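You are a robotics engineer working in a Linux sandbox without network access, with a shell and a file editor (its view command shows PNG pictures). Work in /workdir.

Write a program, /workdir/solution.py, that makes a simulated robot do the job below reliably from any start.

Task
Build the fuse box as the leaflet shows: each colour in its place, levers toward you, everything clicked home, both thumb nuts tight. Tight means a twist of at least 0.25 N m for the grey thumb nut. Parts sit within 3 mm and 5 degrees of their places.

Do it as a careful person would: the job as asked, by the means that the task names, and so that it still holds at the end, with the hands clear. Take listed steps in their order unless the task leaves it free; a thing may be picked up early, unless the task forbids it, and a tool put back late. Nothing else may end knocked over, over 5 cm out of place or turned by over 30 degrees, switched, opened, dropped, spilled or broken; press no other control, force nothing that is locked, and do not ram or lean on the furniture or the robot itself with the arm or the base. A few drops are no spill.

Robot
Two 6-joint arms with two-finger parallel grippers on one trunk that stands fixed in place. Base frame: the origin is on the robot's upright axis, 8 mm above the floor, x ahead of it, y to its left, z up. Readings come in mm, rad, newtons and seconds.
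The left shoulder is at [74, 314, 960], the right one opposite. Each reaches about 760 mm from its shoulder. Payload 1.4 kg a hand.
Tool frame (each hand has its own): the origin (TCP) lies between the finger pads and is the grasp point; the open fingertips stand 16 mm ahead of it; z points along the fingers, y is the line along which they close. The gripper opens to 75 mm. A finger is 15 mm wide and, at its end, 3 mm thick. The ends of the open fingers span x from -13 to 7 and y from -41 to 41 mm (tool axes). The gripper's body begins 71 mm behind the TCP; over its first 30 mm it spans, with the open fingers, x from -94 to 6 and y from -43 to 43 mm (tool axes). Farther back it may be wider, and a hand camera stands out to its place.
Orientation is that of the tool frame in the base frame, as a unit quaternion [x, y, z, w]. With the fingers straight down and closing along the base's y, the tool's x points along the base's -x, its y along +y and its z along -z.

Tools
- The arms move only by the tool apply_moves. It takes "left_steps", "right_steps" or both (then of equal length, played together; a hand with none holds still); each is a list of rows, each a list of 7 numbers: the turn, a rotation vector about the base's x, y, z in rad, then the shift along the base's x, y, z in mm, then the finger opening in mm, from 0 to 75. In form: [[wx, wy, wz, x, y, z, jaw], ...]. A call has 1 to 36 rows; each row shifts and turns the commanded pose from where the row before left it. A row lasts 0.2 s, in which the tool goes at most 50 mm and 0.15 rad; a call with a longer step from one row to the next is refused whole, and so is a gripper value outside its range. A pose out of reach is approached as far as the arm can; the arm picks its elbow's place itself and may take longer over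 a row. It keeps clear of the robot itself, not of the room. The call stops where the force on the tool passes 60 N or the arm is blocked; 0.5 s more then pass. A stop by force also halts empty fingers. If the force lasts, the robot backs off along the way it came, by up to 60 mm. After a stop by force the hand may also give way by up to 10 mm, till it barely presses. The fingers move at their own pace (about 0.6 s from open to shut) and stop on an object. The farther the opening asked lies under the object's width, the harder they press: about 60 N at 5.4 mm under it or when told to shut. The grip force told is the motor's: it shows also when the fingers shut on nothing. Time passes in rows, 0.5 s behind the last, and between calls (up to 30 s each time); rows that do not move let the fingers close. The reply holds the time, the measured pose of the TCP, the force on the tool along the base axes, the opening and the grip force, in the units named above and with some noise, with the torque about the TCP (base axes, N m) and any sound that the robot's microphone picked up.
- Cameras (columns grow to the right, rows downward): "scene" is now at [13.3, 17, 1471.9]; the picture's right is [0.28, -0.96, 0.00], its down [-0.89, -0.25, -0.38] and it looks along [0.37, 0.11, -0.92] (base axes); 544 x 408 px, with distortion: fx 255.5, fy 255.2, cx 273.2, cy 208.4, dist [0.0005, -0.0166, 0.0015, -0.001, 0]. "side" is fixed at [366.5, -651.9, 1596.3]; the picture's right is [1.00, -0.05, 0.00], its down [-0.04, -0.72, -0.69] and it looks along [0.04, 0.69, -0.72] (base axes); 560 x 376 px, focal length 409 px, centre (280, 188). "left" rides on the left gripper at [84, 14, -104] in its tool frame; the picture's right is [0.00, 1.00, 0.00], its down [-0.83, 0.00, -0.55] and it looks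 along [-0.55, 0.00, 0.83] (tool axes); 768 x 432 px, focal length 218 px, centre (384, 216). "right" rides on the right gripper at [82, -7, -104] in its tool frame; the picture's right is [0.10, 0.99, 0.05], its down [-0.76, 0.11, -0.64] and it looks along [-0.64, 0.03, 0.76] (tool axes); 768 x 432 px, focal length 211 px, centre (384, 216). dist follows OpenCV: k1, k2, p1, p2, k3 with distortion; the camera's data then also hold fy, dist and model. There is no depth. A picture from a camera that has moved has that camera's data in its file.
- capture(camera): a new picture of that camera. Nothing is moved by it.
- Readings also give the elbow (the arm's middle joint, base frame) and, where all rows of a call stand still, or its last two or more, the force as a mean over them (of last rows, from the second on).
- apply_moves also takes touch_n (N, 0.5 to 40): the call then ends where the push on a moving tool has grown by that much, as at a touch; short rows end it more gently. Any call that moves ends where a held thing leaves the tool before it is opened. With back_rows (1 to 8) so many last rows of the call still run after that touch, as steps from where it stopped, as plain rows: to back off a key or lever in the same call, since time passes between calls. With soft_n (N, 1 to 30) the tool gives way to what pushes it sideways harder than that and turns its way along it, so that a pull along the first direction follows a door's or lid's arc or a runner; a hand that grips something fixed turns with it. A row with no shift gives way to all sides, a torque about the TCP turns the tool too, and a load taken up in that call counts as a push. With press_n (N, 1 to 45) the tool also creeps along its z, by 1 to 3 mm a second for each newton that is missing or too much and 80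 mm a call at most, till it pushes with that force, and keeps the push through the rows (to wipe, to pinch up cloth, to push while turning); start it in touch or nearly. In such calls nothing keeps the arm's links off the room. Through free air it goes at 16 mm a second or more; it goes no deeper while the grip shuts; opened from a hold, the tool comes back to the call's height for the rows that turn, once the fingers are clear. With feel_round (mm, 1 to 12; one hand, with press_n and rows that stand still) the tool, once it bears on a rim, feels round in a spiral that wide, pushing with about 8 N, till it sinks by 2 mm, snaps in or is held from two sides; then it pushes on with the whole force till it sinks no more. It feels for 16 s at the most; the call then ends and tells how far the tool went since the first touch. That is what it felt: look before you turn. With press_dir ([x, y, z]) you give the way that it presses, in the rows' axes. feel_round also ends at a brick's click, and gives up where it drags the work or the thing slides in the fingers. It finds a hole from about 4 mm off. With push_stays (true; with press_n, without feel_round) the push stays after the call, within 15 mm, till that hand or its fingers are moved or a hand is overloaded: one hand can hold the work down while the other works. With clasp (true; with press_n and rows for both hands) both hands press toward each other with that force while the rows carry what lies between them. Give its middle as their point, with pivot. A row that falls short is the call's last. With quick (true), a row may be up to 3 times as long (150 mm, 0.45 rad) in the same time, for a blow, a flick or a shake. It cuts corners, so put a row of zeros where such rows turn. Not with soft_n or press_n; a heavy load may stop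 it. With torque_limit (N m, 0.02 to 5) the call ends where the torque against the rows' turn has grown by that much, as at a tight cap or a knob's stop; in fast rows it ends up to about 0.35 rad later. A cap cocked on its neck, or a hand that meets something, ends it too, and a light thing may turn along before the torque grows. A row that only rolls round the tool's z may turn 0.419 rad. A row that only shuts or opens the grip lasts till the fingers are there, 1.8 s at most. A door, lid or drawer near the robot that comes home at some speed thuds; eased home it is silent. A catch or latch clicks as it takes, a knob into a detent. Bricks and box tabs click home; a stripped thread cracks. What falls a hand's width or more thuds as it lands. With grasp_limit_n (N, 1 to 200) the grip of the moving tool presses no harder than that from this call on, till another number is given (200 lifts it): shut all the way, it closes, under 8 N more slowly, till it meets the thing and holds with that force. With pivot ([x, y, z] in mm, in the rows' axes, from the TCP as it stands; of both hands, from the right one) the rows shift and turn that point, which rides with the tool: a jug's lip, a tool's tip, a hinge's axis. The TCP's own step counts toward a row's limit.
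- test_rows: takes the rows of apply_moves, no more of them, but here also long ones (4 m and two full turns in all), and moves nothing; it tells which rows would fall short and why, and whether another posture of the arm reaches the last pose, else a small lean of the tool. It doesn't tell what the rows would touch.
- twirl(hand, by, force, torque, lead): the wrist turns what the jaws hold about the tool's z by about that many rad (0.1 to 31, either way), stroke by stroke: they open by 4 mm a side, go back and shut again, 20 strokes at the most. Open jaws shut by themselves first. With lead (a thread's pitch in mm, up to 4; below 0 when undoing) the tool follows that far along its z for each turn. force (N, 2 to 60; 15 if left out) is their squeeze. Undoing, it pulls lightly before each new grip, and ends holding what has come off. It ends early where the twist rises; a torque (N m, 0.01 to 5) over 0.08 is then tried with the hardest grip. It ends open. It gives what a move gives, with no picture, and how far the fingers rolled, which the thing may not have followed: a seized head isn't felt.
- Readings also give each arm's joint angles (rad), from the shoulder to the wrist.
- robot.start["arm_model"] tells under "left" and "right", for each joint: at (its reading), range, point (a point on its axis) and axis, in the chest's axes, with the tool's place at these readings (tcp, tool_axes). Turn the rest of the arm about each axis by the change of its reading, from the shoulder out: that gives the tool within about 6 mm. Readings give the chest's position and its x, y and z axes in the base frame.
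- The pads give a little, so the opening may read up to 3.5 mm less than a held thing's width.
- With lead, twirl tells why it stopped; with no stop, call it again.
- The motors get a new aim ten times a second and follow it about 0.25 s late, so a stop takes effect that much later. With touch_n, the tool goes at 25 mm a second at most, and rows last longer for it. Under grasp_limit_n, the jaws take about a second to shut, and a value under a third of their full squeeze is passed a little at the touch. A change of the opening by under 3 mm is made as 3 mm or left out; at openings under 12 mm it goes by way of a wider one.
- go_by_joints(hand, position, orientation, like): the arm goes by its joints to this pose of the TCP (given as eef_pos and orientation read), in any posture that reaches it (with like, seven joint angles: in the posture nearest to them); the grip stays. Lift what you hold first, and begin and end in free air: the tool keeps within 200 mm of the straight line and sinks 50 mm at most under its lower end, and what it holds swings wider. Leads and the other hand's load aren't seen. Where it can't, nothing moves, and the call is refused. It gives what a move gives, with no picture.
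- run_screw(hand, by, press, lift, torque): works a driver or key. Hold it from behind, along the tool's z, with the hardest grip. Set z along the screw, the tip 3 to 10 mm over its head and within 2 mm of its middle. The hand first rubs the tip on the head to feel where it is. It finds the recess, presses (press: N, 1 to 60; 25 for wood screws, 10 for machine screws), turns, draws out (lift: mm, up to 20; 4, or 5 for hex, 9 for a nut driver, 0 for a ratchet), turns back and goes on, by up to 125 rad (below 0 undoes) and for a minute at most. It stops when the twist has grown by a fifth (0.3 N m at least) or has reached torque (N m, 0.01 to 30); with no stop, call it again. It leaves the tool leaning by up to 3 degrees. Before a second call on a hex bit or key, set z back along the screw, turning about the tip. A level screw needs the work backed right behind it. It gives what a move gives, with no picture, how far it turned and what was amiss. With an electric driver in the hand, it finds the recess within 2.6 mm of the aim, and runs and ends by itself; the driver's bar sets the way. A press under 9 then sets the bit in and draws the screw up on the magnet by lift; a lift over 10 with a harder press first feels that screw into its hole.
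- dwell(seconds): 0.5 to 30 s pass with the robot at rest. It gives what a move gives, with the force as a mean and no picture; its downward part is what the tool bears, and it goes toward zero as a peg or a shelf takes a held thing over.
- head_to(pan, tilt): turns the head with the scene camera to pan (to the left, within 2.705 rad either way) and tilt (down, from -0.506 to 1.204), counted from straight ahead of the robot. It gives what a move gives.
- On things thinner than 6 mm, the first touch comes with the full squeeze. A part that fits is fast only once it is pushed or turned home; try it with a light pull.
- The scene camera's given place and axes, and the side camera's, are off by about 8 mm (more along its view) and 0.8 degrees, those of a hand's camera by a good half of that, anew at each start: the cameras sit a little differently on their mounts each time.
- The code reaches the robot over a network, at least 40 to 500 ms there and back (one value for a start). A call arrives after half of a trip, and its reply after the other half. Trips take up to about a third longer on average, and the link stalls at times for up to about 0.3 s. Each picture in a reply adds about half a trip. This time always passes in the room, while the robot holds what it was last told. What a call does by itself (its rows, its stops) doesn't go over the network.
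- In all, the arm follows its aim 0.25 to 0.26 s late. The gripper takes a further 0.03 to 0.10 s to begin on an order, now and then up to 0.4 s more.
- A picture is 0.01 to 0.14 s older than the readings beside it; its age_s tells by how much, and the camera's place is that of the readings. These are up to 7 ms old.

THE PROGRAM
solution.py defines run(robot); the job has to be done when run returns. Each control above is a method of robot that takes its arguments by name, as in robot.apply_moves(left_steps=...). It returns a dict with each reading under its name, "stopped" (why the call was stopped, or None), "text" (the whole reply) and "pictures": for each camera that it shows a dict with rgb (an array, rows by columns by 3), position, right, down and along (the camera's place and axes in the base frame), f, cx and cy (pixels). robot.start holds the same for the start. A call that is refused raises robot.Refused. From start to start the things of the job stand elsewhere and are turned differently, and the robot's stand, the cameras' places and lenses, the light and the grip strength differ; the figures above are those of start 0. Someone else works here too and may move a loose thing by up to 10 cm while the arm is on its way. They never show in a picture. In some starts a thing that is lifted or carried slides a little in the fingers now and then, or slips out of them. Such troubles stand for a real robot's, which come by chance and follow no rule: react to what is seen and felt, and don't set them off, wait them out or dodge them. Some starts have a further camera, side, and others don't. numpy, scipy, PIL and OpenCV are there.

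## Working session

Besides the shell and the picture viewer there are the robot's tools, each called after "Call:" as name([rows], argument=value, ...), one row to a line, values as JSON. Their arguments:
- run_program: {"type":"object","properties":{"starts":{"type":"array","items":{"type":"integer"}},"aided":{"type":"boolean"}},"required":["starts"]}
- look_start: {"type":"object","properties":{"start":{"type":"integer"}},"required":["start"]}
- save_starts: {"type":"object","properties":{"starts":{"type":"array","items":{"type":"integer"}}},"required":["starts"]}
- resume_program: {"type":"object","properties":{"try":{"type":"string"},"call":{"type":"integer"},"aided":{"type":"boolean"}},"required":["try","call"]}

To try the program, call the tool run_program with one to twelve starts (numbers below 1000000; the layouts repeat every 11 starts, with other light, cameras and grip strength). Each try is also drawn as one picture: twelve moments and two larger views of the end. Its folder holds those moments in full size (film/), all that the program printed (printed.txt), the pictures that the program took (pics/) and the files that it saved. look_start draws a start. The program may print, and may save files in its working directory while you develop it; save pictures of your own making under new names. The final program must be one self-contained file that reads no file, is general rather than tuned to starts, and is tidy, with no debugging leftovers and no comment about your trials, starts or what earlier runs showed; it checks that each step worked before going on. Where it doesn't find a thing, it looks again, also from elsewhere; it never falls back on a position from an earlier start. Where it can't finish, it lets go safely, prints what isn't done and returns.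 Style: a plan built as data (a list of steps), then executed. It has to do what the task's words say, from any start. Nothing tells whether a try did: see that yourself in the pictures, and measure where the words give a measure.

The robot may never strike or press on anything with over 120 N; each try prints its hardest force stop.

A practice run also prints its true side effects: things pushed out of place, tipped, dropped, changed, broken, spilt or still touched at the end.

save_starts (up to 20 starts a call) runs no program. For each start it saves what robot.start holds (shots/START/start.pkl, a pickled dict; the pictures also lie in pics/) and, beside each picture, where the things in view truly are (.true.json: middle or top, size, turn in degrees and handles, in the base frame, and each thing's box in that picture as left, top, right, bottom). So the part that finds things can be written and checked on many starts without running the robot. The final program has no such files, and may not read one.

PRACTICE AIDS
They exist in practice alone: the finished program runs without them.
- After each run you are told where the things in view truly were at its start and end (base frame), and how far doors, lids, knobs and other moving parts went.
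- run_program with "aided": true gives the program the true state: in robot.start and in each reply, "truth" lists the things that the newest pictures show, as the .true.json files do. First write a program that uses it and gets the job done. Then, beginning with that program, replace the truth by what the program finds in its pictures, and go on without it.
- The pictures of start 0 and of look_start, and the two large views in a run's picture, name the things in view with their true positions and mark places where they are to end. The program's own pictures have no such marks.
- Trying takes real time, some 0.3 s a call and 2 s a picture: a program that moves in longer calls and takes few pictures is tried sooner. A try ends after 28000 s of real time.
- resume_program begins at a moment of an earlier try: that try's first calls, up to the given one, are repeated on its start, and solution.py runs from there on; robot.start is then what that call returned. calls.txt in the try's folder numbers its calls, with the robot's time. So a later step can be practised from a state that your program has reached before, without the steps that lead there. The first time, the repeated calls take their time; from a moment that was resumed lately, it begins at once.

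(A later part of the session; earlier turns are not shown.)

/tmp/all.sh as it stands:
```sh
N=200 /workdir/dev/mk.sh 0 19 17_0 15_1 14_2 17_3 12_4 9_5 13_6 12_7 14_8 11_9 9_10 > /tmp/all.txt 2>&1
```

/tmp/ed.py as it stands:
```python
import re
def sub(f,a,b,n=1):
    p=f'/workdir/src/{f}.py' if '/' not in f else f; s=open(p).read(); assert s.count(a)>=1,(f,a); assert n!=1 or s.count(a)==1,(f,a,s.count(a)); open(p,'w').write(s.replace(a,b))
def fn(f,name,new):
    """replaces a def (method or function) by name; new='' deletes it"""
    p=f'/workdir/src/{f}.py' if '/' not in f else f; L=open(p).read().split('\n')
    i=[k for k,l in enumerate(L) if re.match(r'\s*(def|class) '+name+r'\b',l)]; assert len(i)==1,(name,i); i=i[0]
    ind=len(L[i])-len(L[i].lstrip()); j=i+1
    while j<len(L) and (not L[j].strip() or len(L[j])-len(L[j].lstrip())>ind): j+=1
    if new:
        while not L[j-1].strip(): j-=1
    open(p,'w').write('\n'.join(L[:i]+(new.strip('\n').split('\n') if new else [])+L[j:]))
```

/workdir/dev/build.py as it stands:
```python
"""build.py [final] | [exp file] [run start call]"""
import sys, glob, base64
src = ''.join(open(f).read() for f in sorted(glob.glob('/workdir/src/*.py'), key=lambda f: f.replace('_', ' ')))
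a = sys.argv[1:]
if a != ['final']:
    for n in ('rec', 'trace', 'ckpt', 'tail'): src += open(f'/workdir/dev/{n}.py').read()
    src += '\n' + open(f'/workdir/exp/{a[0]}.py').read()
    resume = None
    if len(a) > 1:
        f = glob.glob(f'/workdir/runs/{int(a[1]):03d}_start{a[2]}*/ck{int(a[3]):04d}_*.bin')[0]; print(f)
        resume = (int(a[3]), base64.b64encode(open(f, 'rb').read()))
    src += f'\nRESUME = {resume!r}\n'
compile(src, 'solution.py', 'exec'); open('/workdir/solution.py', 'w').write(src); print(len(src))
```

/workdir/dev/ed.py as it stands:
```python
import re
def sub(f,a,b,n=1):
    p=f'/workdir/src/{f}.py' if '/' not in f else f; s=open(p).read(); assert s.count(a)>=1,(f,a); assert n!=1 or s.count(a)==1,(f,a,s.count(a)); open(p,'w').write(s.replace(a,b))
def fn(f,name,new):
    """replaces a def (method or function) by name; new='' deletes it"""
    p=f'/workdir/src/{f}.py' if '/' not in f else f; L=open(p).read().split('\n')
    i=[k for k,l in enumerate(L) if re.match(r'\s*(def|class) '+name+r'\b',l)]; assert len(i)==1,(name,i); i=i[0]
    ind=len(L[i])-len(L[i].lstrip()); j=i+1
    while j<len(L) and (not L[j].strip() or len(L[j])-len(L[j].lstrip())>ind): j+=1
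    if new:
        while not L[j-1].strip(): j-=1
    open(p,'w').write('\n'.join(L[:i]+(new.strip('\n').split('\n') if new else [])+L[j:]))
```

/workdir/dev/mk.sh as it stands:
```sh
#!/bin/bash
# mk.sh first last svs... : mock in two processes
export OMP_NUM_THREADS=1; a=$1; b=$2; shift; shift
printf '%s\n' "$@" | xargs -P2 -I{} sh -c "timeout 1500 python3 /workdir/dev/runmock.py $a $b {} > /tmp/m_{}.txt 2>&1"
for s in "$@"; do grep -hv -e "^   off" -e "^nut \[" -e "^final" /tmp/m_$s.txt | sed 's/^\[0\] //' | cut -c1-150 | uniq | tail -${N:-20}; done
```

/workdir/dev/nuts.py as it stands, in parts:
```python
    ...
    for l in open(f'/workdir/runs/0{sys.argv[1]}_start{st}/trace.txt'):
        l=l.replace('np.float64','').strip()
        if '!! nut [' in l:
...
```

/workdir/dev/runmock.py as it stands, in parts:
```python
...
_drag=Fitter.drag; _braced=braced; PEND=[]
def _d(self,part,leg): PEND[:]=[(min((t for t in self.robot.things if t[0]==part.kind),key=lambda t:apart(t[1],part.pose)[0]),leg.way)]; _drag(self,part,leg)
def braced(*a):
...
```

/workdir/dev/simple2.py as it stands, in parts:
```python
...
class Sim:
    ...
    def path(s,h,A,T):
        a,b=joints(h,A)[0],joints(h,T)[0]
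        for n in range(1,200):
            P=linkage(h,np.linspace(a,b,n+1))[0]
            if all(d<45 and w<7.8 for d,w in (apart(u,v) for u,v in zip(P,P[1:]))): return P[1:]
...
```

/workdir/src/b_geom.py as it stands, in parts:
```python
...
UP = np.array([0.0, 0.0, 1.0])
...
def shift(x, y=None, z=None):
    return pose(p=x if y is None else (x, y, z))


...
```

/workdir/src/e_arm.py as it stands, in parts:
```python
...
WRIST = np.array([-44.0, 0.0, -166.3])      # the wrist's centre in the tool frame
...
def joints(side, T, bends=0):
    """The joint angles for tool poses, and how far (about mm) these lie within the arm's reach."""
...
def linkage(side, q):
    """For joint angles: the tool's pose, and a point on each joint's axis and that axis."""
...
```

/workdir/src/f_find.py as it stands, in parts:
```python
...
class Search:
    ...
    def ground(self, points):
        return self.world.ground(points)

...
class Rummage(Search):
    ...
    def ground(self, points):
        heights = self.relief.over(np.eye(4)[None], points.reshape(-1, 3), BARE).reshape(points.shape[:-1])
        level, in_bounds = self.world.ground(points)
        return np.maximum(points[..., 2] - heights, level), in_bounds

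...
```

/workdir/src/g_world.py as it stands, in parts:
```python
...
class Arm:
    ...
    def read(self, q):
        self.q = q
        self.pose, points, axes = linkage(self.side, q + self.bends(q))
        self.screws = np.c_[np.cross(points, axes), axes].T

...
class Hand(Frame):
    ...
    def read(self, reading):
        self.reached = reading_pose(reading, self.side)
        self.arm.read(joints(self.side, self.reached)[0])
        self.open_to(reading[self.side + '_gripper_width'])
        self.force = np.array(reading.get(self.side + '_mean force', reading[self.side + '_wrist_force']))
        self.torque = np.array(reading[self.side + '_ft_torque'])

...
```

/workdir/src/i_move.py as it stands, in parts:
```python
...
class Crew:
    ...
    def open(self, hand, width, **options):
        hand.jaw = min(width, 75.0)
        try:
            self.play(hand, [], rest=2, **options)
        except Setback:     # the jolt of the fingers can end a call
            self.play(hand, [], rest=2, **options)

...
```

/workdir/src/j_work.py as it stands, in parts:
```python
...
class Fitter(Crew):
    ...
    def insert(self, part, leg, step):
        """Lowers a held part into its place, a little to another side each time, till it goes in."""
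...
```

View /workdir/v/a.png

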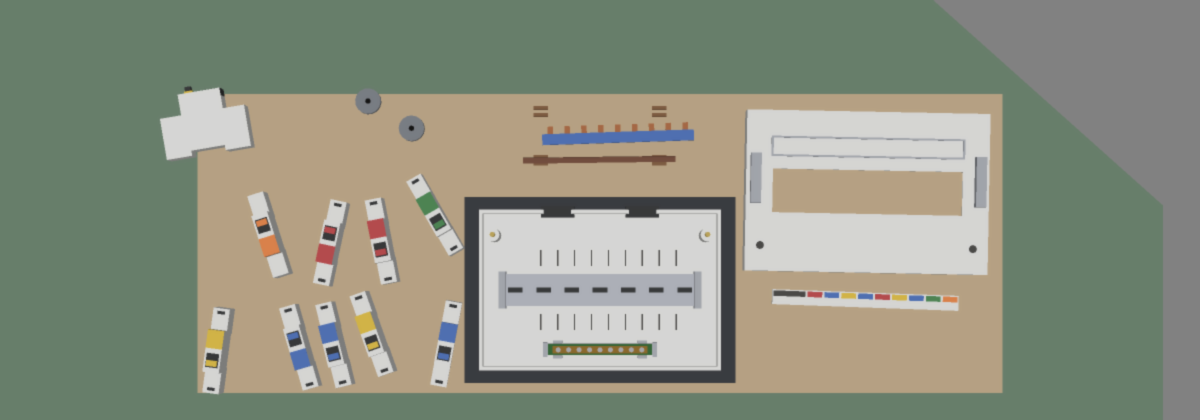

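```bash
cd /workdir && grep -h switch runs/0*_start3/trace.txt runs/0*_start25/trace.txt runs/0*_start14/trace.txt 2>/dev/null | cut -c1-120; ls -d runs/0*_start3 runs/0*_start25; ./q "
sys.argv=['x']; exec(open('dev/runmock.py').read())
F,M=mockup('17_3',3); W=F.world
p=next(t for t in W.parts if t.kind=='switch')
for wo in ([],[t for t in W.parts if t.kind in ROW]):
  R=Route(W,p,F.seat(PLAN[3]),without=wo)
  print(R.taking.min())
  for dy in (0,-20,-40,-60):
    print([round(min(c.min() for *_,c in R.pick_ups(shift(W.board.pose[:3,:3]@[dx,dy,0])@R.flat)),1) for dx in (-100,-80,-60,-40,-20,0,20,40)])
" | sed 's/np.float64//g'
```

```text
[195] switch drag c15.1 l from[-399.0,166.0,15.0] by[0.0,-140.0,0.0] at[18.0,-25.0,34.0] lean45
[205] !! switch: the switch is not where it was
[213] switch pick c16.0 l at[15,-32,21] yz z[-0.7,0.7,0.0] sk0 lean50
[226] !! switch: the fingers do not get round the switch
[226] switch pick c17.3 l at[15,-39,21] yz z[-0.7,0.7,0.0] sk0 lean50
[243] switch lay c0.0 [276.0,-236.0]
[254] switch pick c5.7 r at[0,0,56] yy z[-0.9,0.0,-0.5] sk0 lean30
[267] switch fit c0.0
[317] !! switch: the right arm fell short
[317] switch pick c2.5 l at[0,0,50] yx z[0.0,0.5,-0.9] sk0 lean30
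[320] !! switch: the switch is not where it was
[348] !! switch: no way to bring it is found
[357] !! switch: no way to bring it is found
## failed switch 357
runs/008_start3
runs/009_start3
runs/015_start3
runs/017_start3
runs/019_start25
0.7733079520360044
[(inf), (inf), (inf), (5.2), (4.6), (inf), (inf), (inf)]
[(3.6), (3.3), (3.9), (3.8), (3.8), (3.7), (inf), (inf)]
[(3.1), (3.0), (3.0), (3.5), (3.4), (3.4), (inf), (inf)]
[(2.7), (2.6), (2.5), (4.0), (3.7), (3.5), (3.4), (3.4)]
0.7733079520360044
[(inf), (inf), (inf), (5.2), (4.6), (4.3), (4.2), (4.2)]
[(3.6), (3.3), (3.9), (3.8), (3.8), (3.7), (3.7), (3.7)]
[(3.1), (3.0), (3.0), (2.8), (2.7), (2.7), (2.6), (2.6)]
[(2.7), (2.6), (2.5), (2.5), (2.5), (2.5), (2.4), (2.4)]
```

```bash
cd /workdir && python3 - <<'EOF'
p='dev/runmock.py'; s=open(p).read()
s=s.replace("leg.way)]; _drag","leg.way+UP*(self.world.ground(part.centre+leg.way)[0]-self.world.ground(part.centre)[0]))]; _drag")
open(p,'w').write(s)
EOF
N=30 dev/mk.sh 3 4 17_3 | cut -c1-100; N=12 dev/mk.sh 15 19 17_0 14_8| cut -c1-100; python3 dev/build.py all; mkdir -p bak/src_09; cp src/* bak/src_09
```

```text
switch drag c22.5 l from[-393.0,170.0,14.0] by[-60.0,0.0,0.0] at[19.0,4.0,25.0] lean40
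switch: no way to bring it is found
switch drag c21.5 l from[-453.0,170.0,6.0] by[0.0,-60.0,0.0] at[19.0,12.0,31.0] lean40
switch pick c12.7 l at[15,0,58] yy z[-0.7,0.0,0.7] sk0 lean45
switch lay c0.0 [297.0,-208.0]
switch pick c3.5 r at[9,0,57] yy z[-0.8,0.0,-0.6] sk0 lean38
switch fit c0.0
start 17_3 calls 53 pics 31 time 21
cover lay c0.0 [310.0,0.0]
cover pick c4.6 l at[-114,-12,50] yx z[0.0,-0.0,-1.0] sk0 lean0
cover fit c0.0
strip pick c9.2 r at[0,0,8] yy z[0.3,0.0,-1.0] sk0 lean15
strip lay c0.0 [310.0,0.0]
strip pick c1.5 l at[0,0,9] yy z[0.0,0.0,-1.0] sk0 lean0
strip fit c0.0
nut pick c2.0 l at[0,0,12] yy z[-0.1,0.0,-1.0] sk0 lean4
nut fit c0.0
nut pick c2.7 l at[0,0,12] yy z[-0.5,0.0,-0.9] sk0 lean28
nut fit c0.0
start 17_0 calls 362 pics 115 time 45
nut pick c5.4 l at[0,0,12] yy z[0.6,0.0,-0.8] sk0 lean40
nut: there is no free way for the left hand
nut pick c5.4 l at[0,0,12] yy z[-0.6,0.0,-0.8] sk0 lean40
nut: there is no free way for the left hand
nut pick c6.6 l at[0,0,12] yy z[-0.4,0.0,-0.9] sk0 lean24
nut: there is no free way for the left hand
nut pick c6.7 l at[0,0,12] yy z[0.4,0.0,-0.9] sk0 lean24
nut: there is no free way for the left hand
nut pick c8.5 l at[0,0,12] yy z[-0.4,0.0,-0.9] sk0 lean24
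nut: there is no free way for the left hand
FAILED nut
start 14_8 calls 22 pics 9 time 208
148970
```

```bash
cd /workdir && head -30 /tmp/m_14_8.txt | cut -c1-120
```

```text
[0] cover pick c6.0 l at[-116,-30,53] yx z[0.0,0.5,-0.9] sk0 lean30
cover: there is no free way for the left hand
[0] cover pick c6.1 r at[116,-12,54] yx z[0.0,0.7,-0.7] sk0 lean45
[0] cover fit c0.0
   off [0.1,0.3,-0.0] [0.0,-0.1,-0.1] sup 0.74 base [-0.0,-0.0,0.0] [-0.0,0.0,-0.0]
[0] strip pick c2.6 l at[0,0,9] yy z[0.0,0.0,-1.0] sk0 lean0
strip: there is no free way for the left hand
[0] strip pick c4.4 l at[-30,0,10] yy z[-0.3,0.0,-1.0] sk0 lean15
strip: there is no free way for the left hand
[0] strip pick c5.1 l at[59,0,9] yy z[0.0,0.0,-1.0] sk0 lean0
strip: there is no free way for the left hand
[0] strip pick c5.6 l at[59,0,10] yy z[0.3,0.0,-1.0] sk0 lean15
strip: there is no free way for the left hand
[0] strip pick c6.2 l at[-59,0,12] yy z[-0.5,0.0,-0.9] sk0 lean30
strip: there is no free way for the left hand
[0] strip pick c6.5 l at[30,0,9] yy z[0.0,0.0,-1.0] sk0 lean0
strip: there is no free way for the left hand
[0] strip pick c6.7 l at[-59,0,10] yy z[-0.5,0.0,-0.9] sk0 lean30
strip: there is no free way for the left hand
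[0] strip pick c7.9 l at[0,0,9] yy z[0.0,0.0,-1.0] sk0 lean0
strip: there is no free way for the left hand
[0] strip pick c8.0 l at[89,0,9] yy z[0.0,0.0,-1.0] sk0 lean0
strip: there is no free way for the left hand
FAILED strip
[0] nut pick c2.6 l at[0,0,12] yy z[0.5,0.0,-0.9] sk0 lean28
nut: there is no free way for the left hand
[0] nut pick c2.6 l at[0,0,12] yy z[-0.5,0.0,-0.9] sk0 lean28
nut: there is no free way for the left hand
[0] nut pick c3.4 l at[0,0,12] yy z[-0.5,0.0,-0.8] sk0 lean32
nut: there is no free way for the left hand
```

```bash
cd /workdir && ./q "
sys.argv=['x']; exec(open('dev/runmock.py').read())
F,M=mockup('14_8',15); W=F.world; h=W.hands['left']; R=W.relief()
print(fmt(h.pose), fmt(W.hands['right'].pose), F.free(h,[h.pose],R), fmt(F.clear_above(h,h.pose,R)))
for s in SIDES:
    Mo=motor_poses(s,h.pose[None]); print(s,Mo[0,:3,2:].T.round(2).tolist(),R.over(Mo,WRIST_MOTOR,CLEAR).min())
print(h.reach(h.pose))
T=facing('left',[240,520,970]); print(F.free(h,[T],R))
WRIST_MOTOR*=0.01
print(F.free(h,[h.pose],R), bool(F.way_to(h,facing('left',[400,200,900]),R)))
"
```

```text
[200.9, 518.0, 970.7] [0.2, -179.4, -0.5] [272.8, -13.6, 969.6] [0.2, -179.6, 0.1] [False] [200.9, 518.0, 1166.7] [0.2, -179.4, -0.5]
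left [[0.65, 0.76, -0.0], [246.53, 517.18, 1136.54]] 332.7844955427901
right [[0.22, 0.97, 0.0], [174.34, 200.91, 1037.14]] -485.9587666395632
(array([0.861, 0.049, 1.807, 1.282, 1.56 , 0.859]), np.float64(37.963569451483735))
[ True]
[ True] True
```

```bash
cd /workdir && python3 - <<'EOF'
import sys; sys.path.insert(0,'/workdir/dev')
from ed import *
fn('h_plan','motor_poses','''
def motor_poses(side, poses):
    """For tool poses: those of the wrist's motor, which stands out away from the arm's root."""
    axes, poses = linkage(side, joints(side, poses)[0])[2], poses @ shift(WRIST)
    poses[:, :3, :3] = np.stack([axes[:, 3], np.cross(axes[:, 3], axes[:, 4]), -axes[:, 4]], -1)
    return poses
''')
EOF
sh /tmp/all.sh; grep -h -e ': ' -e FAIL -e calls /tmp/all.txt | cut -c1-100
```

```text
Still running in the background as job /tmp/bash_jobs.1000/68f0e088711f (pid 29790).
```

```bash
cd /workdir; cat /tmp/bash_jobs.1000/68f0e088711f/stdout; python3 dev/build.py all; cp src/* bak/src_09
```

```text
start 17_0 calls 827 pics 345 time 155
grommet: no way to bring it is found
grommet: it is not in sight
FAILED grommet
cover: the fingers shut to 19.8 mm, not 10.9 mm
start 15_1 calls 929 pics 494 time 306
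start 14_2 calls 759 pics 317 time 111
switch: no way to bring it is found
strip: the strip is another way round
strip: the strip is another way round
start 17_3 calls 967 pics 401 time 189
start 12_4 calls 882 pics 350 time 142
grommet: it is not in sight
FAILED grommet
start 9_5 calls 1017 pics 511 time 345
start 13_6 calls 792 pics 322 time 111
start 12_7 calls 721 pics 316 time 176
start 14_8 calls 640 pics 271 time 94
start 11_9 calls 800 pics 345 time 166
start 9_10 calls 732 pics 302 time 100
148958
```

Call:
run_program(starts=[34,35,36,38,39,42,52], aided=true)

```text
start 34: the program ran to its end; ended at 2902 s after 1618 calls; force stops 0; side effects: none; picture: runs/026_start34/film.png
truly, at the start (base frame, mm): cable grommet middle [428.0, -105.0, 751.0], turned 107.0 degrees; cable grommet middle [538.0, -176.0, 751.0], turned -116.0 degrees; brown comb busbar middle [648.0, 429.0, 736.0], turned 103.0 degrees; blue comb busbar middle [648.0, 246.0, 757.0], turned 104.0 degrees; fuse box cover middle [624.0, -45.0, 772.0], turned 97.0 degrees; green earth bar middle [417.0, 7.0, 750.0], turned -86.0 degrees; residual current switch middle [491.0, 668.0, 760.0], turned 128.0 degrees; twenty amp breaker middle [361.0, 394.0, 778.0], turned 109.0 degrees; sixteen amp breaker middle [465.0, 421.0, 778.0], turned -61.0 degrees; ten amp breaker middle [461.0, 466.0, 777.0], turned 107.0 degrees; sixteen amp breaker middle [348.0, 498.0, 778.0], turned -97.0 degrees; twenty amp breaker middle [485.0, 513.0, 778.0], turned 98.0 degrees; ten amp breaker middle [464.0, 554.0, 777.0], turned 108.0 degrees; sixteen amp breaker middle [357.0, 449.0, 778.0], turned -80.0 degrees; two amp breaker middle [345.0, 584.0, 777.0], turned 47.0 degrees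; night rate contactor middle [280.0, 528.0, 749.0], turned -170.0 degrees
truly, at the end (base frame, mm): cable grommet middle [531.0, 294.0, 759.0], turned -80.0 degrees; cable grommet middle [547.0, 206.0, 759.0], turned 100.0 degrees; brown comb busbar middle [419.0, 229.0, 798.0], turned -80.0 degrees; blue comb busbar middle [498.0, 242.0, 798.0], turned -80.0 degrees; fuse box cover middle [459.0, 237.0, 798.0], turned -80.0 degrees; green earth bar middle [397.0, 225.0, 770.0], turned -81.0 degrees; residual current switch middle [444.0, 315.0, 789.0], turned -80.0 degrees; twenty amp breaker middle [449.0, 289.0, 788.0], turned -80.0 degrees; sixteen amp breaker middle [458.0, 236.0, 788.0], turned -81.0 degrees; ten amp breaker middle [455.0, 253.0, 787.0], turned -81.0 degrees; sixteen amp breaker middle [467.0, 183.0, 788.0], turned -80.0 degrees; twenty amp breaker middle [461.0, 218.0, 788.0], turned -80.0 degrees; ten amp breaker middle [464.0, 201.0, 787.0], turned -80.0 degrees; sixteen amp breaker middle [452.0, 271.0, 788.0], turned -80.0 degrees; two amp breaker middle [471.0, 165.0, 787.0], turned -80.0 degrees; night rate contactor middle [474.0, 148.0, 786.0], turned -80.0 degrees
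calls 1619 cpu 248

start 35: the program ran to its end; ended at 2197 s after 1375 calls; force stops 0; side effects: none; picture: runs/026_start35/film.png
truly, at the start (base frame, mm): cable grommet middle [475.0, -156.0, 755.0], turned -104.0 degrees; cable grommet middle [452.0, -276.0, 755.0], turned -90.0 degrees; brown comb busbar middle [594.0, 171.0, 761.0], turned -77.0 degrees; blue comb busbar middle [535.0, 405.0, 749.0], turned 107.0 degrees; fuse box cover middle [614.0, -104.0, 776.0], turned 99.0 degrees; green earth bar middle [428.0, -102.0, 754.0], turned 94.0 degrees; residual current switch middle [506.0, 566.0, 764.0], turned 114.0 degrees; twenty amp breaker middle [455.0, 365.0, 782.0], turned -41.0 degrees; sixteen amp breaker middle [426.0, 493.0, 782.0], turned 113.0 degrees; ten amp breaker middle [472.0, 324.0, 781.0], turned -38.0 degrees; sixteen amp breaker middle [324.0, 453.0, 782.0], turned 103.0 degrees; twenty amp breaker middle [314.0, 485.0, 782.0], turned -72.0 degrees; ten amp breaker middle [363.0, 296.0, 781.0], turned -59.0 degrees; sixteen amp breaker middle [448.0, 423.0, 782.0], turned 117.0 degrees; two amp breaker middle [362.0, 364.0, 781.0], turned 92.0 degrees; night rate contactor middle [335.0, 405.0, 780.0], turned 102.0 degrees
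truly, at the end (base frame, mm): cable grommet middle [558.0, 123.0, 763.0], turned -77.0 degrees; cable grommet middle [537.0, 209.0, 763.0], turned -76.0 degrees; brown comb busbar middle [429.0, 138.0, 802.0], turned 104.0 degrees; blue comb busbar middle [506.0, 156.0, 802.0], turned -76.0 degrees; fuse box cover middle [468.0, 148.0, 802.0], turned -76.0 degrees; green earth bar middle [407.0, 132.0, 774.0], turned 104.0 degrees; residual current switch middle [449.0, 224.0, 793.0], turned -77.0 degrees; twenty amp breaker middle [472.0, 129.0, 792.0], turned -76.0 degrees; sixteen amp breaker middle [480.0, 95.0, 792.0], turned -76.0 degrees; ten amp breaker middle [476.0, 112.0, 791.0], turned -76.0 degrees; sixteen amp breaker middle [459.0, 181.0, 792.0], turned -77.0 degrees; twenty amp breaker middle [455.0, 198.0, 792.0], turned -77.0 degrees; ten amp breaker middle [463.0, 164.0, 791.0], turned -77.0 degrees; sixteen amp breaker middle [467.0, 147.0, 792.0], turned -77.0 degrees; two amp breaker middle [484.0, 77.0, 791.0], turned -76.0 degrees; night rate contactor middle [488.0, 60.0, 790.0], turned -76.0 degrees
calls 1376 cpu 163

start 36: the program ran to its end; ended at 3118 s after 1775 calls; force stops 0; side effects: none; picture: runs/026_start36/film.png
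truly, at the start (base frame, mm): cable grommet middle [361.0, -408.0, 751.0], turned -108.0 degrees; cable grommet middle [482.0, -541.0, 743.0], turned 160.0 degrees; brown comb busbar middle [634.0, -120.0, 757.0], turned -100.0 degrees; blue comb busbar middle [658.0, -143.0, 746.0], turned 80.0 degrees; fuse box cover middle [555.0, -375.0, 771.0], turned 79.0 degrees; green earth bar middle [374.0, -330.0, 749.0], turned 168.0 degrees; residual current switch middle [740.0, 267.0, 760.0], turned 111.0 degrees; twenty amp breaker middle [592.0, 111.0, 777.0], turned -88.0 degrees; sixteen amp breaker middle [502.0, 209.0, 777.0], turned 97.0 degrees; ten amp breaker middle [510.0, 291.0, 776.0], turned -107.0 degrees; sixteen amp breaker middle [499.0, 175.0, 777.0], turned -86.0 degrees; twenty amp breaker middle [598.0, 161.0, 777.0], turned 68.0 degrees; ten amp breaker middle [503.0, 136.0, 776.0], turned -80.0 degrees; sixteen amp breaker middle [482.0, 60.0, 777.0], turned -112.0 degrees; two amp breaker middle [609.0, 55.0, 776.0], turned -69.0 degrees; night rate contactor middle [616.0, 221.0, 775.0], turned 98.0 degrees
truly, at the end (base frame, mm): cable grommet middle [595.0, -64.0, 759.0], turned -100.0 degrees; brown comb busbar middle [473.0, -86.0, 796.0], turned -100.0 degrees; blue comb busbar middle [548.0, -99.0, 796.0], turned 80.0 degrees; fuse box cover middle [511.0, -91.0, 796.0], turned -100.0 degrees; green earth bar middle [452.0, -82.0, 769.0], turned 80.0 degrees; residual current switch middle [524.0, -18.0, 787.0], turned -100.0 degrees; twenty amp breaker middle [519.0, -43.0, 786.0], turned -99.0 degrees; sixteen amp breaker middle [502.0, -143.0, 786.0], turned -100.0 degrees; ten amp breaker middle [514.0, -76.0, 786.0],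 turned -100.0 degrees; sixteen amp breaker middle [511.0, -93.0, 786.0], turned -100.0 degrees; twenty amp breaker middle [508.0, -109.0, 787.0], turned -100.0 degrees; ten amp breaker middle [505.0, -126.0, 786.0], turned -100.0 degrees; sixteen amp breaker middle [516.0, -59.0, 786.0], turned -100.0 degrees; two amp breaker middle [499.0, -159.0, 785.0], turned -100.0 degrees; night rate contactor middle [496.0, -176.0, 785.0], turned -100.0 degrees; circuit name strip middle [468.0, -83.0, 814.0], turned -100.0 degrees
calls 1776 cpu 315

start 38: the program ran to its end; ended at 4458 s after 2904 calls; force stops 0; side effects: none; picture: runs/026_start38/film.png
truly, at the start (base frame, mm): cable grommet middle [357.0, -424.0, 753.0], turned -65.0 degrees; cable grommet middle [392.0, -522.0, 751.0], turned -64.0 degrees; brown comb busbar middle [631.0, -94.0, 748.0], turned 80.0 degrees; blue comb busbar middle [678.0, -143.0, 746.0], turned -104.0 degrees; fuse box cover middle [534.0, -397.0, 773.0], turned 79.0 degrees; green earth bar middle [364.0, -316.0, 752.0], turned -68.0 degrees; residual current switch middle [650.0, 247.0, 761.0], turned 60.0 degrees; twenty amp breaker middle [454.0, 107.0, 779.0], turned -103.0 degrees; sixteen amp breaker middle [570.0, 175.0, 778.0], turned 95.0 degrees; ten amp breaker middle [485.0, 248.0, 778.0], turned 93.0 degrees; sixteen amp breaker middle [461.0, 146.0, 778.0], turned -116.0 degrees; twenty amp breaker middle [542.0, 21.0, 779.0], turned 71.0 degrees; ten amp breaker middle [470.0, 192.0, 778.0], turned -100.0 degrees; sixteen amp breaker middle [442.0, 37.0, 778.0], turned -115.0 degrees; two amp breaker middle [557.0, 128.0, 777.0], turned -101.0 degrees; night rate contactor middle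 [548.0, 78.0, 777.0], turned 72.0 degrees
truly, at the end (base frame, mm): cable grommet middle [592.0, -111.0, 760.0], turned -104.0 degrees; cable grommet middle [570.0, -192.0, 761.0], turned 75.0 degrees; brown comb busbar middle [471.0, -121.0, 797.0], turned -106.0 degrees; blue comb busbar middle [542.0, -146.0, 804.0], turned -110.0 degrees; fuse box cover middle [336.0, 311.0, 765.0], turned -130.0 degrees; green earth bar middle [451.0, -116.0, 771.0], turned 75.0 degrees; residual current switch middle [527.0, -59.0, 789.0], turned -106.0 degrees; twenty amp breaker middle [520.0, -83.0, 788.0], turned -106.0 degrees; sixteen amp breaker middle [494.0, -179.0, 788.0], turned -106.0 degrees; ten amp breaker middle [498.0, -163.0, 787.0], turned -105.0 degrees; sixteen amp breaker middle [507.0, -131.0, 788.0], turned -106.0 degrees; twenty amp breaker middle [502.0, -147.0, 788.0], turned -106.0 degrees; ten amp breaker middle [511.0, -115.0, 787.0], turned -106.0 degrees; sixteen amp breaker middle [516.0, -99.0, 788.0], turned -106.0 degrees; two amp breaker middle [489.0, -195.0, 787.0], turned -105.0 degrees; night rate contactor middle [485.0, -211.0, 786.0], turned -105.0 degrees
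failed cover 2902
calls 2905 cpu 347

start 39: the program ran to its end; ended at 2747 s after 1734 calls; force stops 0; side effects: none; picture: runs/026_start39/film.png
truly, at the start (base frame, mm): cable grommet middle [470.0, -217.0, 750.0], turned 25.0 degrees; cable grommet middle [501.0, -328.0, 750.0], turned -145.0 degrees; brown comb busbar middle [641.0, 88.0, 754.0], turned 93.0 degrees; blue comb busbar middle [682.0, 110.0, 756.0], turned -79.0 degrees; fuse box cover middle [665.0, -181.0, 771.0], turned 99.0 degrees; green earth bar middle [465.0, -131.0, 749.0], turned -58.0 degrees; residual current switch middle [601.0, 426.0, 759.0], turned -17.0 degrees; twenty amp breaker middle [366.0, 446.0, 778.0], turned 104.0 degrees; sixteen amp breaker middle [418.0, 238.0, 777.0], turned -115.0 degrees; ten amp breaker middle [522.0, 362.0, 777.0], turned 82.0 degrees; sixteen amp breaker middle [515.0, 255.0, 777.0], turned 110.0 degrees; twenty amp breaker middle [464.0, 405.0, 778.0], turned -82.0 degrees; ten amp breaker middle [512.0, 315.0, 777.0], turned 101.0 degrees; sixteen amp breaker middle [412.0, 290.0, 777.0], turned -87.0 degrees; two amp breaker middle [387.0, 333.0, 776.0], turned 120.0 degrees; night rate contactor middle [345.0, 373.0, 750.0], turned -173.0 degrees
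truly, at the end (base frame, mm): cable grommet middle [594.0, 47.0, 758.0], turned -80.0 degrees; cable grommet middle [578.0, 136.0, 758.0], turned -79.0 degrees; brown comb busbar middle [466.0, 70.0, 798.0], turned -80.0 degrees; blue comb busbar middle [545.0, 84.0, 798.0], turned -79.0 degrees; fuse box cover middle [506.0, 78.0, 797.0], turned -80.0 degrees; green earth bar middle [443.0, 65.0, 769.0], turned 100.0 degrees; residual current switch middle [490.0, 156.0, 788.0], turned -79.0 degrees; twenty amp breaker middle [495.0, 130.0, 788.0], turned -79.0 degrees; sixteen amp breaker middle [515.0, 24.0, 787.0], turned -80.0 degrees; ten amp breaker middle [502.0, 94.0, 787.0], turned -79.0 degrees; sixteen amp breaker middle [505.0, 77.0, 787.0], turned -79.0 degrees; twenty amp breaker middle [508.0, 59.0, 788.0], turned -79.0 degrees; ten amp breaker middle [511.0, 42.0, 787.0], turned -79.0 degrees; sixteen amp breaker middle [498.0, 112.0, 787.0], turned -79.0 degrees; two amp breaker middle [518.0, 6.0, 786.0], turned -80.0 degrees; night rate contactor middle [521.0, -11.0, 786.0], turned -80.0 degrees
calls 1735 cpu 206

start 42: the program ran to its end; ended at 2718 s after 1465 calls; force stops 0; side effects: none; picture: runs/026_start42/film.png
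truly, at the start (base frame, mm): cable grommet middle [460.0, -110.0, 749.0], turned -40.0 degrees; cable grommet middle [460.0, -175.0, 749.0], turned -36.0 degrees; brown comb busbar middle [628.0, 208.0, 744.0], turned -76.0 degrees; blue comb busbar middle [690.0, 209.0, 735.0], turned -81.0 degrees; fuse box cover middle [634.0, -35.0, 769.0], turned 101.0 degrees; green earth bar middle [457.0, -30.0, 748.0], turned 102.0 degrees; residual current switch middle [567.0, 587.0, 757.0], turned 179.0 degrees; twenty amp breaker middle [502.0, 445.0, 775.0], turned -78.0 degrees; sixteen amp breaker middle [387.0, 358.0, 775.0], turned -87.0 degrees; ten amp breaker middle [485.0, 486.0, 774.0], turned -97.0 degrees; sixteen amp breaker middle [494.0, 383.0, 775.0], turned -56.0 degrees; twenty amp breaker middle [372.0, 482.0, 775.0], turned -81.0 degrees; ten amp breaker middle [392.0, 423.0, 774.0], turned 78.0 degrees; sixteen amp breaker middle [365.0, 512.0, 775.0], turned -82.0 degrees; two amp breaker middle [359.0, 571.0, 774.0], turned 113.0 degrees; night rate contactor middle [463.0, 537.0, 773.0], turned 104.0 degrees
truly, at the end (base frame, mm): cable grommet middle [553.0, 286.0, 756.0], turned -79.0 degrees; cable grommet middle [570.0, 203.0, 756.0], turned 101.0 degrees; brown comb busbar middle [448.0, 221.0, 794.0], turned -78.0 degrees; blue comb busbar middle [522.0, 236.0, 794.0], turned 101.0 degrees; fuse box cover middle [486.0, 231.0, 794.0], turned -78.0 degrees; green earth bar middle [427.0, 217.0, 767.0], turned 102.0 degrees; residual current switch middle [470.0, 304.0, 785.0], turned -79.0 degrees; twenty amp breaker middle [488.0, 212.0, 784.0], turned -79.0 degrees; sixteen amp breaker middle [478.0, 262.0, 784.0], turned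 -79.0 degrees; ten amp breaker middle [492.0, 196.0, 783.0], turned -78.0 degrees; sixteen amp breaker middle [495.0, 179.0, 784.0], turned -78.0 degrees; twenty amp breaker middle [475.0, 279.0, 784.0], turned -79.0 degrees; ten amp breaker middle [482.0, 246.0, 783.0], turned -79.0 degrees; sixteen amp breaker middle [485.0, 229.0, 784.0], turned -79.0 degrees; two amp breaker middle [499.0, 163.0, 783.0], turned -78.0 degrees; night rate contactor middle [502.0, 146.0, 783.0], turned -78.0 degrees
calls 1466 cpu 257

start 52: the program ran to its end; ended at 2372 s after 1187 calls; force stops 0; side effects: none; picture: runs/026_start52/film.png
truly, at the start (base frame, mm): cable grommet middle [409.0, -84.0, 762.0], turned -88.0 degrees; cable grommet middle [382.0, -140.0, 759.0], turned 176.0 degrees; brown comb busbar middle [595.0, 280.0, 763.0], turned -97.0 degrees; blue comb busbar middle [644.0, 245.0, 768.0], turned -84.0 degrees; fuse box cover middle [601.0, -93.0, 783.0], turned -86.0 degrees; green earth bar middle [397.0, 6.0, 759.0], turned -89.0 degrees; residual current switch middle [462.0, 648.0, 771.0], turned 119.0 degrees; twenty amp breaker middle [514.0, 451.0, 789.0], turned -73.0 degrees; sixteen amp breaker middle [388.0, 408.0, 789.0], turned -92.0 degrees; ten amp breaker middle [360.0, 593.0, 788.0], turned -102.0 degrees; sixteen amp breaker middle [385.0, 495.0, 789.0], turned -100.0 degrees; twenty amp breaker middle [486.0, 503.0, 789.0], turned -84.0 degrees; ten amp breaker middle [376.0, 447.0, 788.0], turned 96.0 degrees; sixteen amp breaker middle [365.0, 544.0, 789.0], turned -80.0 degrees; two amp breaker middle [518.0, 398.0, 788.0], turned 109.0 degrees; night rate contactor middle [499.0, 556.0, 787.0],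 turned -89.0 degrees
truly, at the end (base frame, mm): cable grommet middle [550.0, 196.0, 770.0], turned -83.0 degrees; cable grommet middle [539.0, 284.0, 770.0], turned 96.0 degrees; brown comb busbar middle [424.0, 225.0, 809.0], turned -83.0 degrees; blue comb busbar middle [503.0, 234.0, 809.0], turned 97.0 degrees; fuse box cover middle [465.0, 231.0, 808.0], turned -83.0 degrees; green earth bar middle [402.0, 222.0, 781.0], turned 97.0 degrees; residual current switch middle [454.0, 309.0, 799.0], turned -84.0 degrees; twenty amp breaker middle [466.0, 212.0, 799.0], turned -83.0 degrees; sixteen amp breaker middle [459.0, 265.0, 799.0], turned -83.0 degrees; ten amp breaker middle [461.0, 247.0, 798.0], turned -83.0 degrees; sixteen amp breaker middle [470.0, 177.0, 799.0], turned -83.0 degrees; twenty amp breaker middle [457.0, 282.0, 799.0], turned -83.0 degrees; ten amp breaker middle [468.0, 195.0, 798.0], turned -83.0 degrees; sixteen amp breaker middle [464.0, 230.0, 799.0], turned -83.0 degrees; two amp breaker middle [472.0, 160.0, 798.0], turned -83.0 degrees; night rate contactor middle [474.0, 142.0, 797.0], turned -83.0 degrees
calls 1188 cpu 144
```

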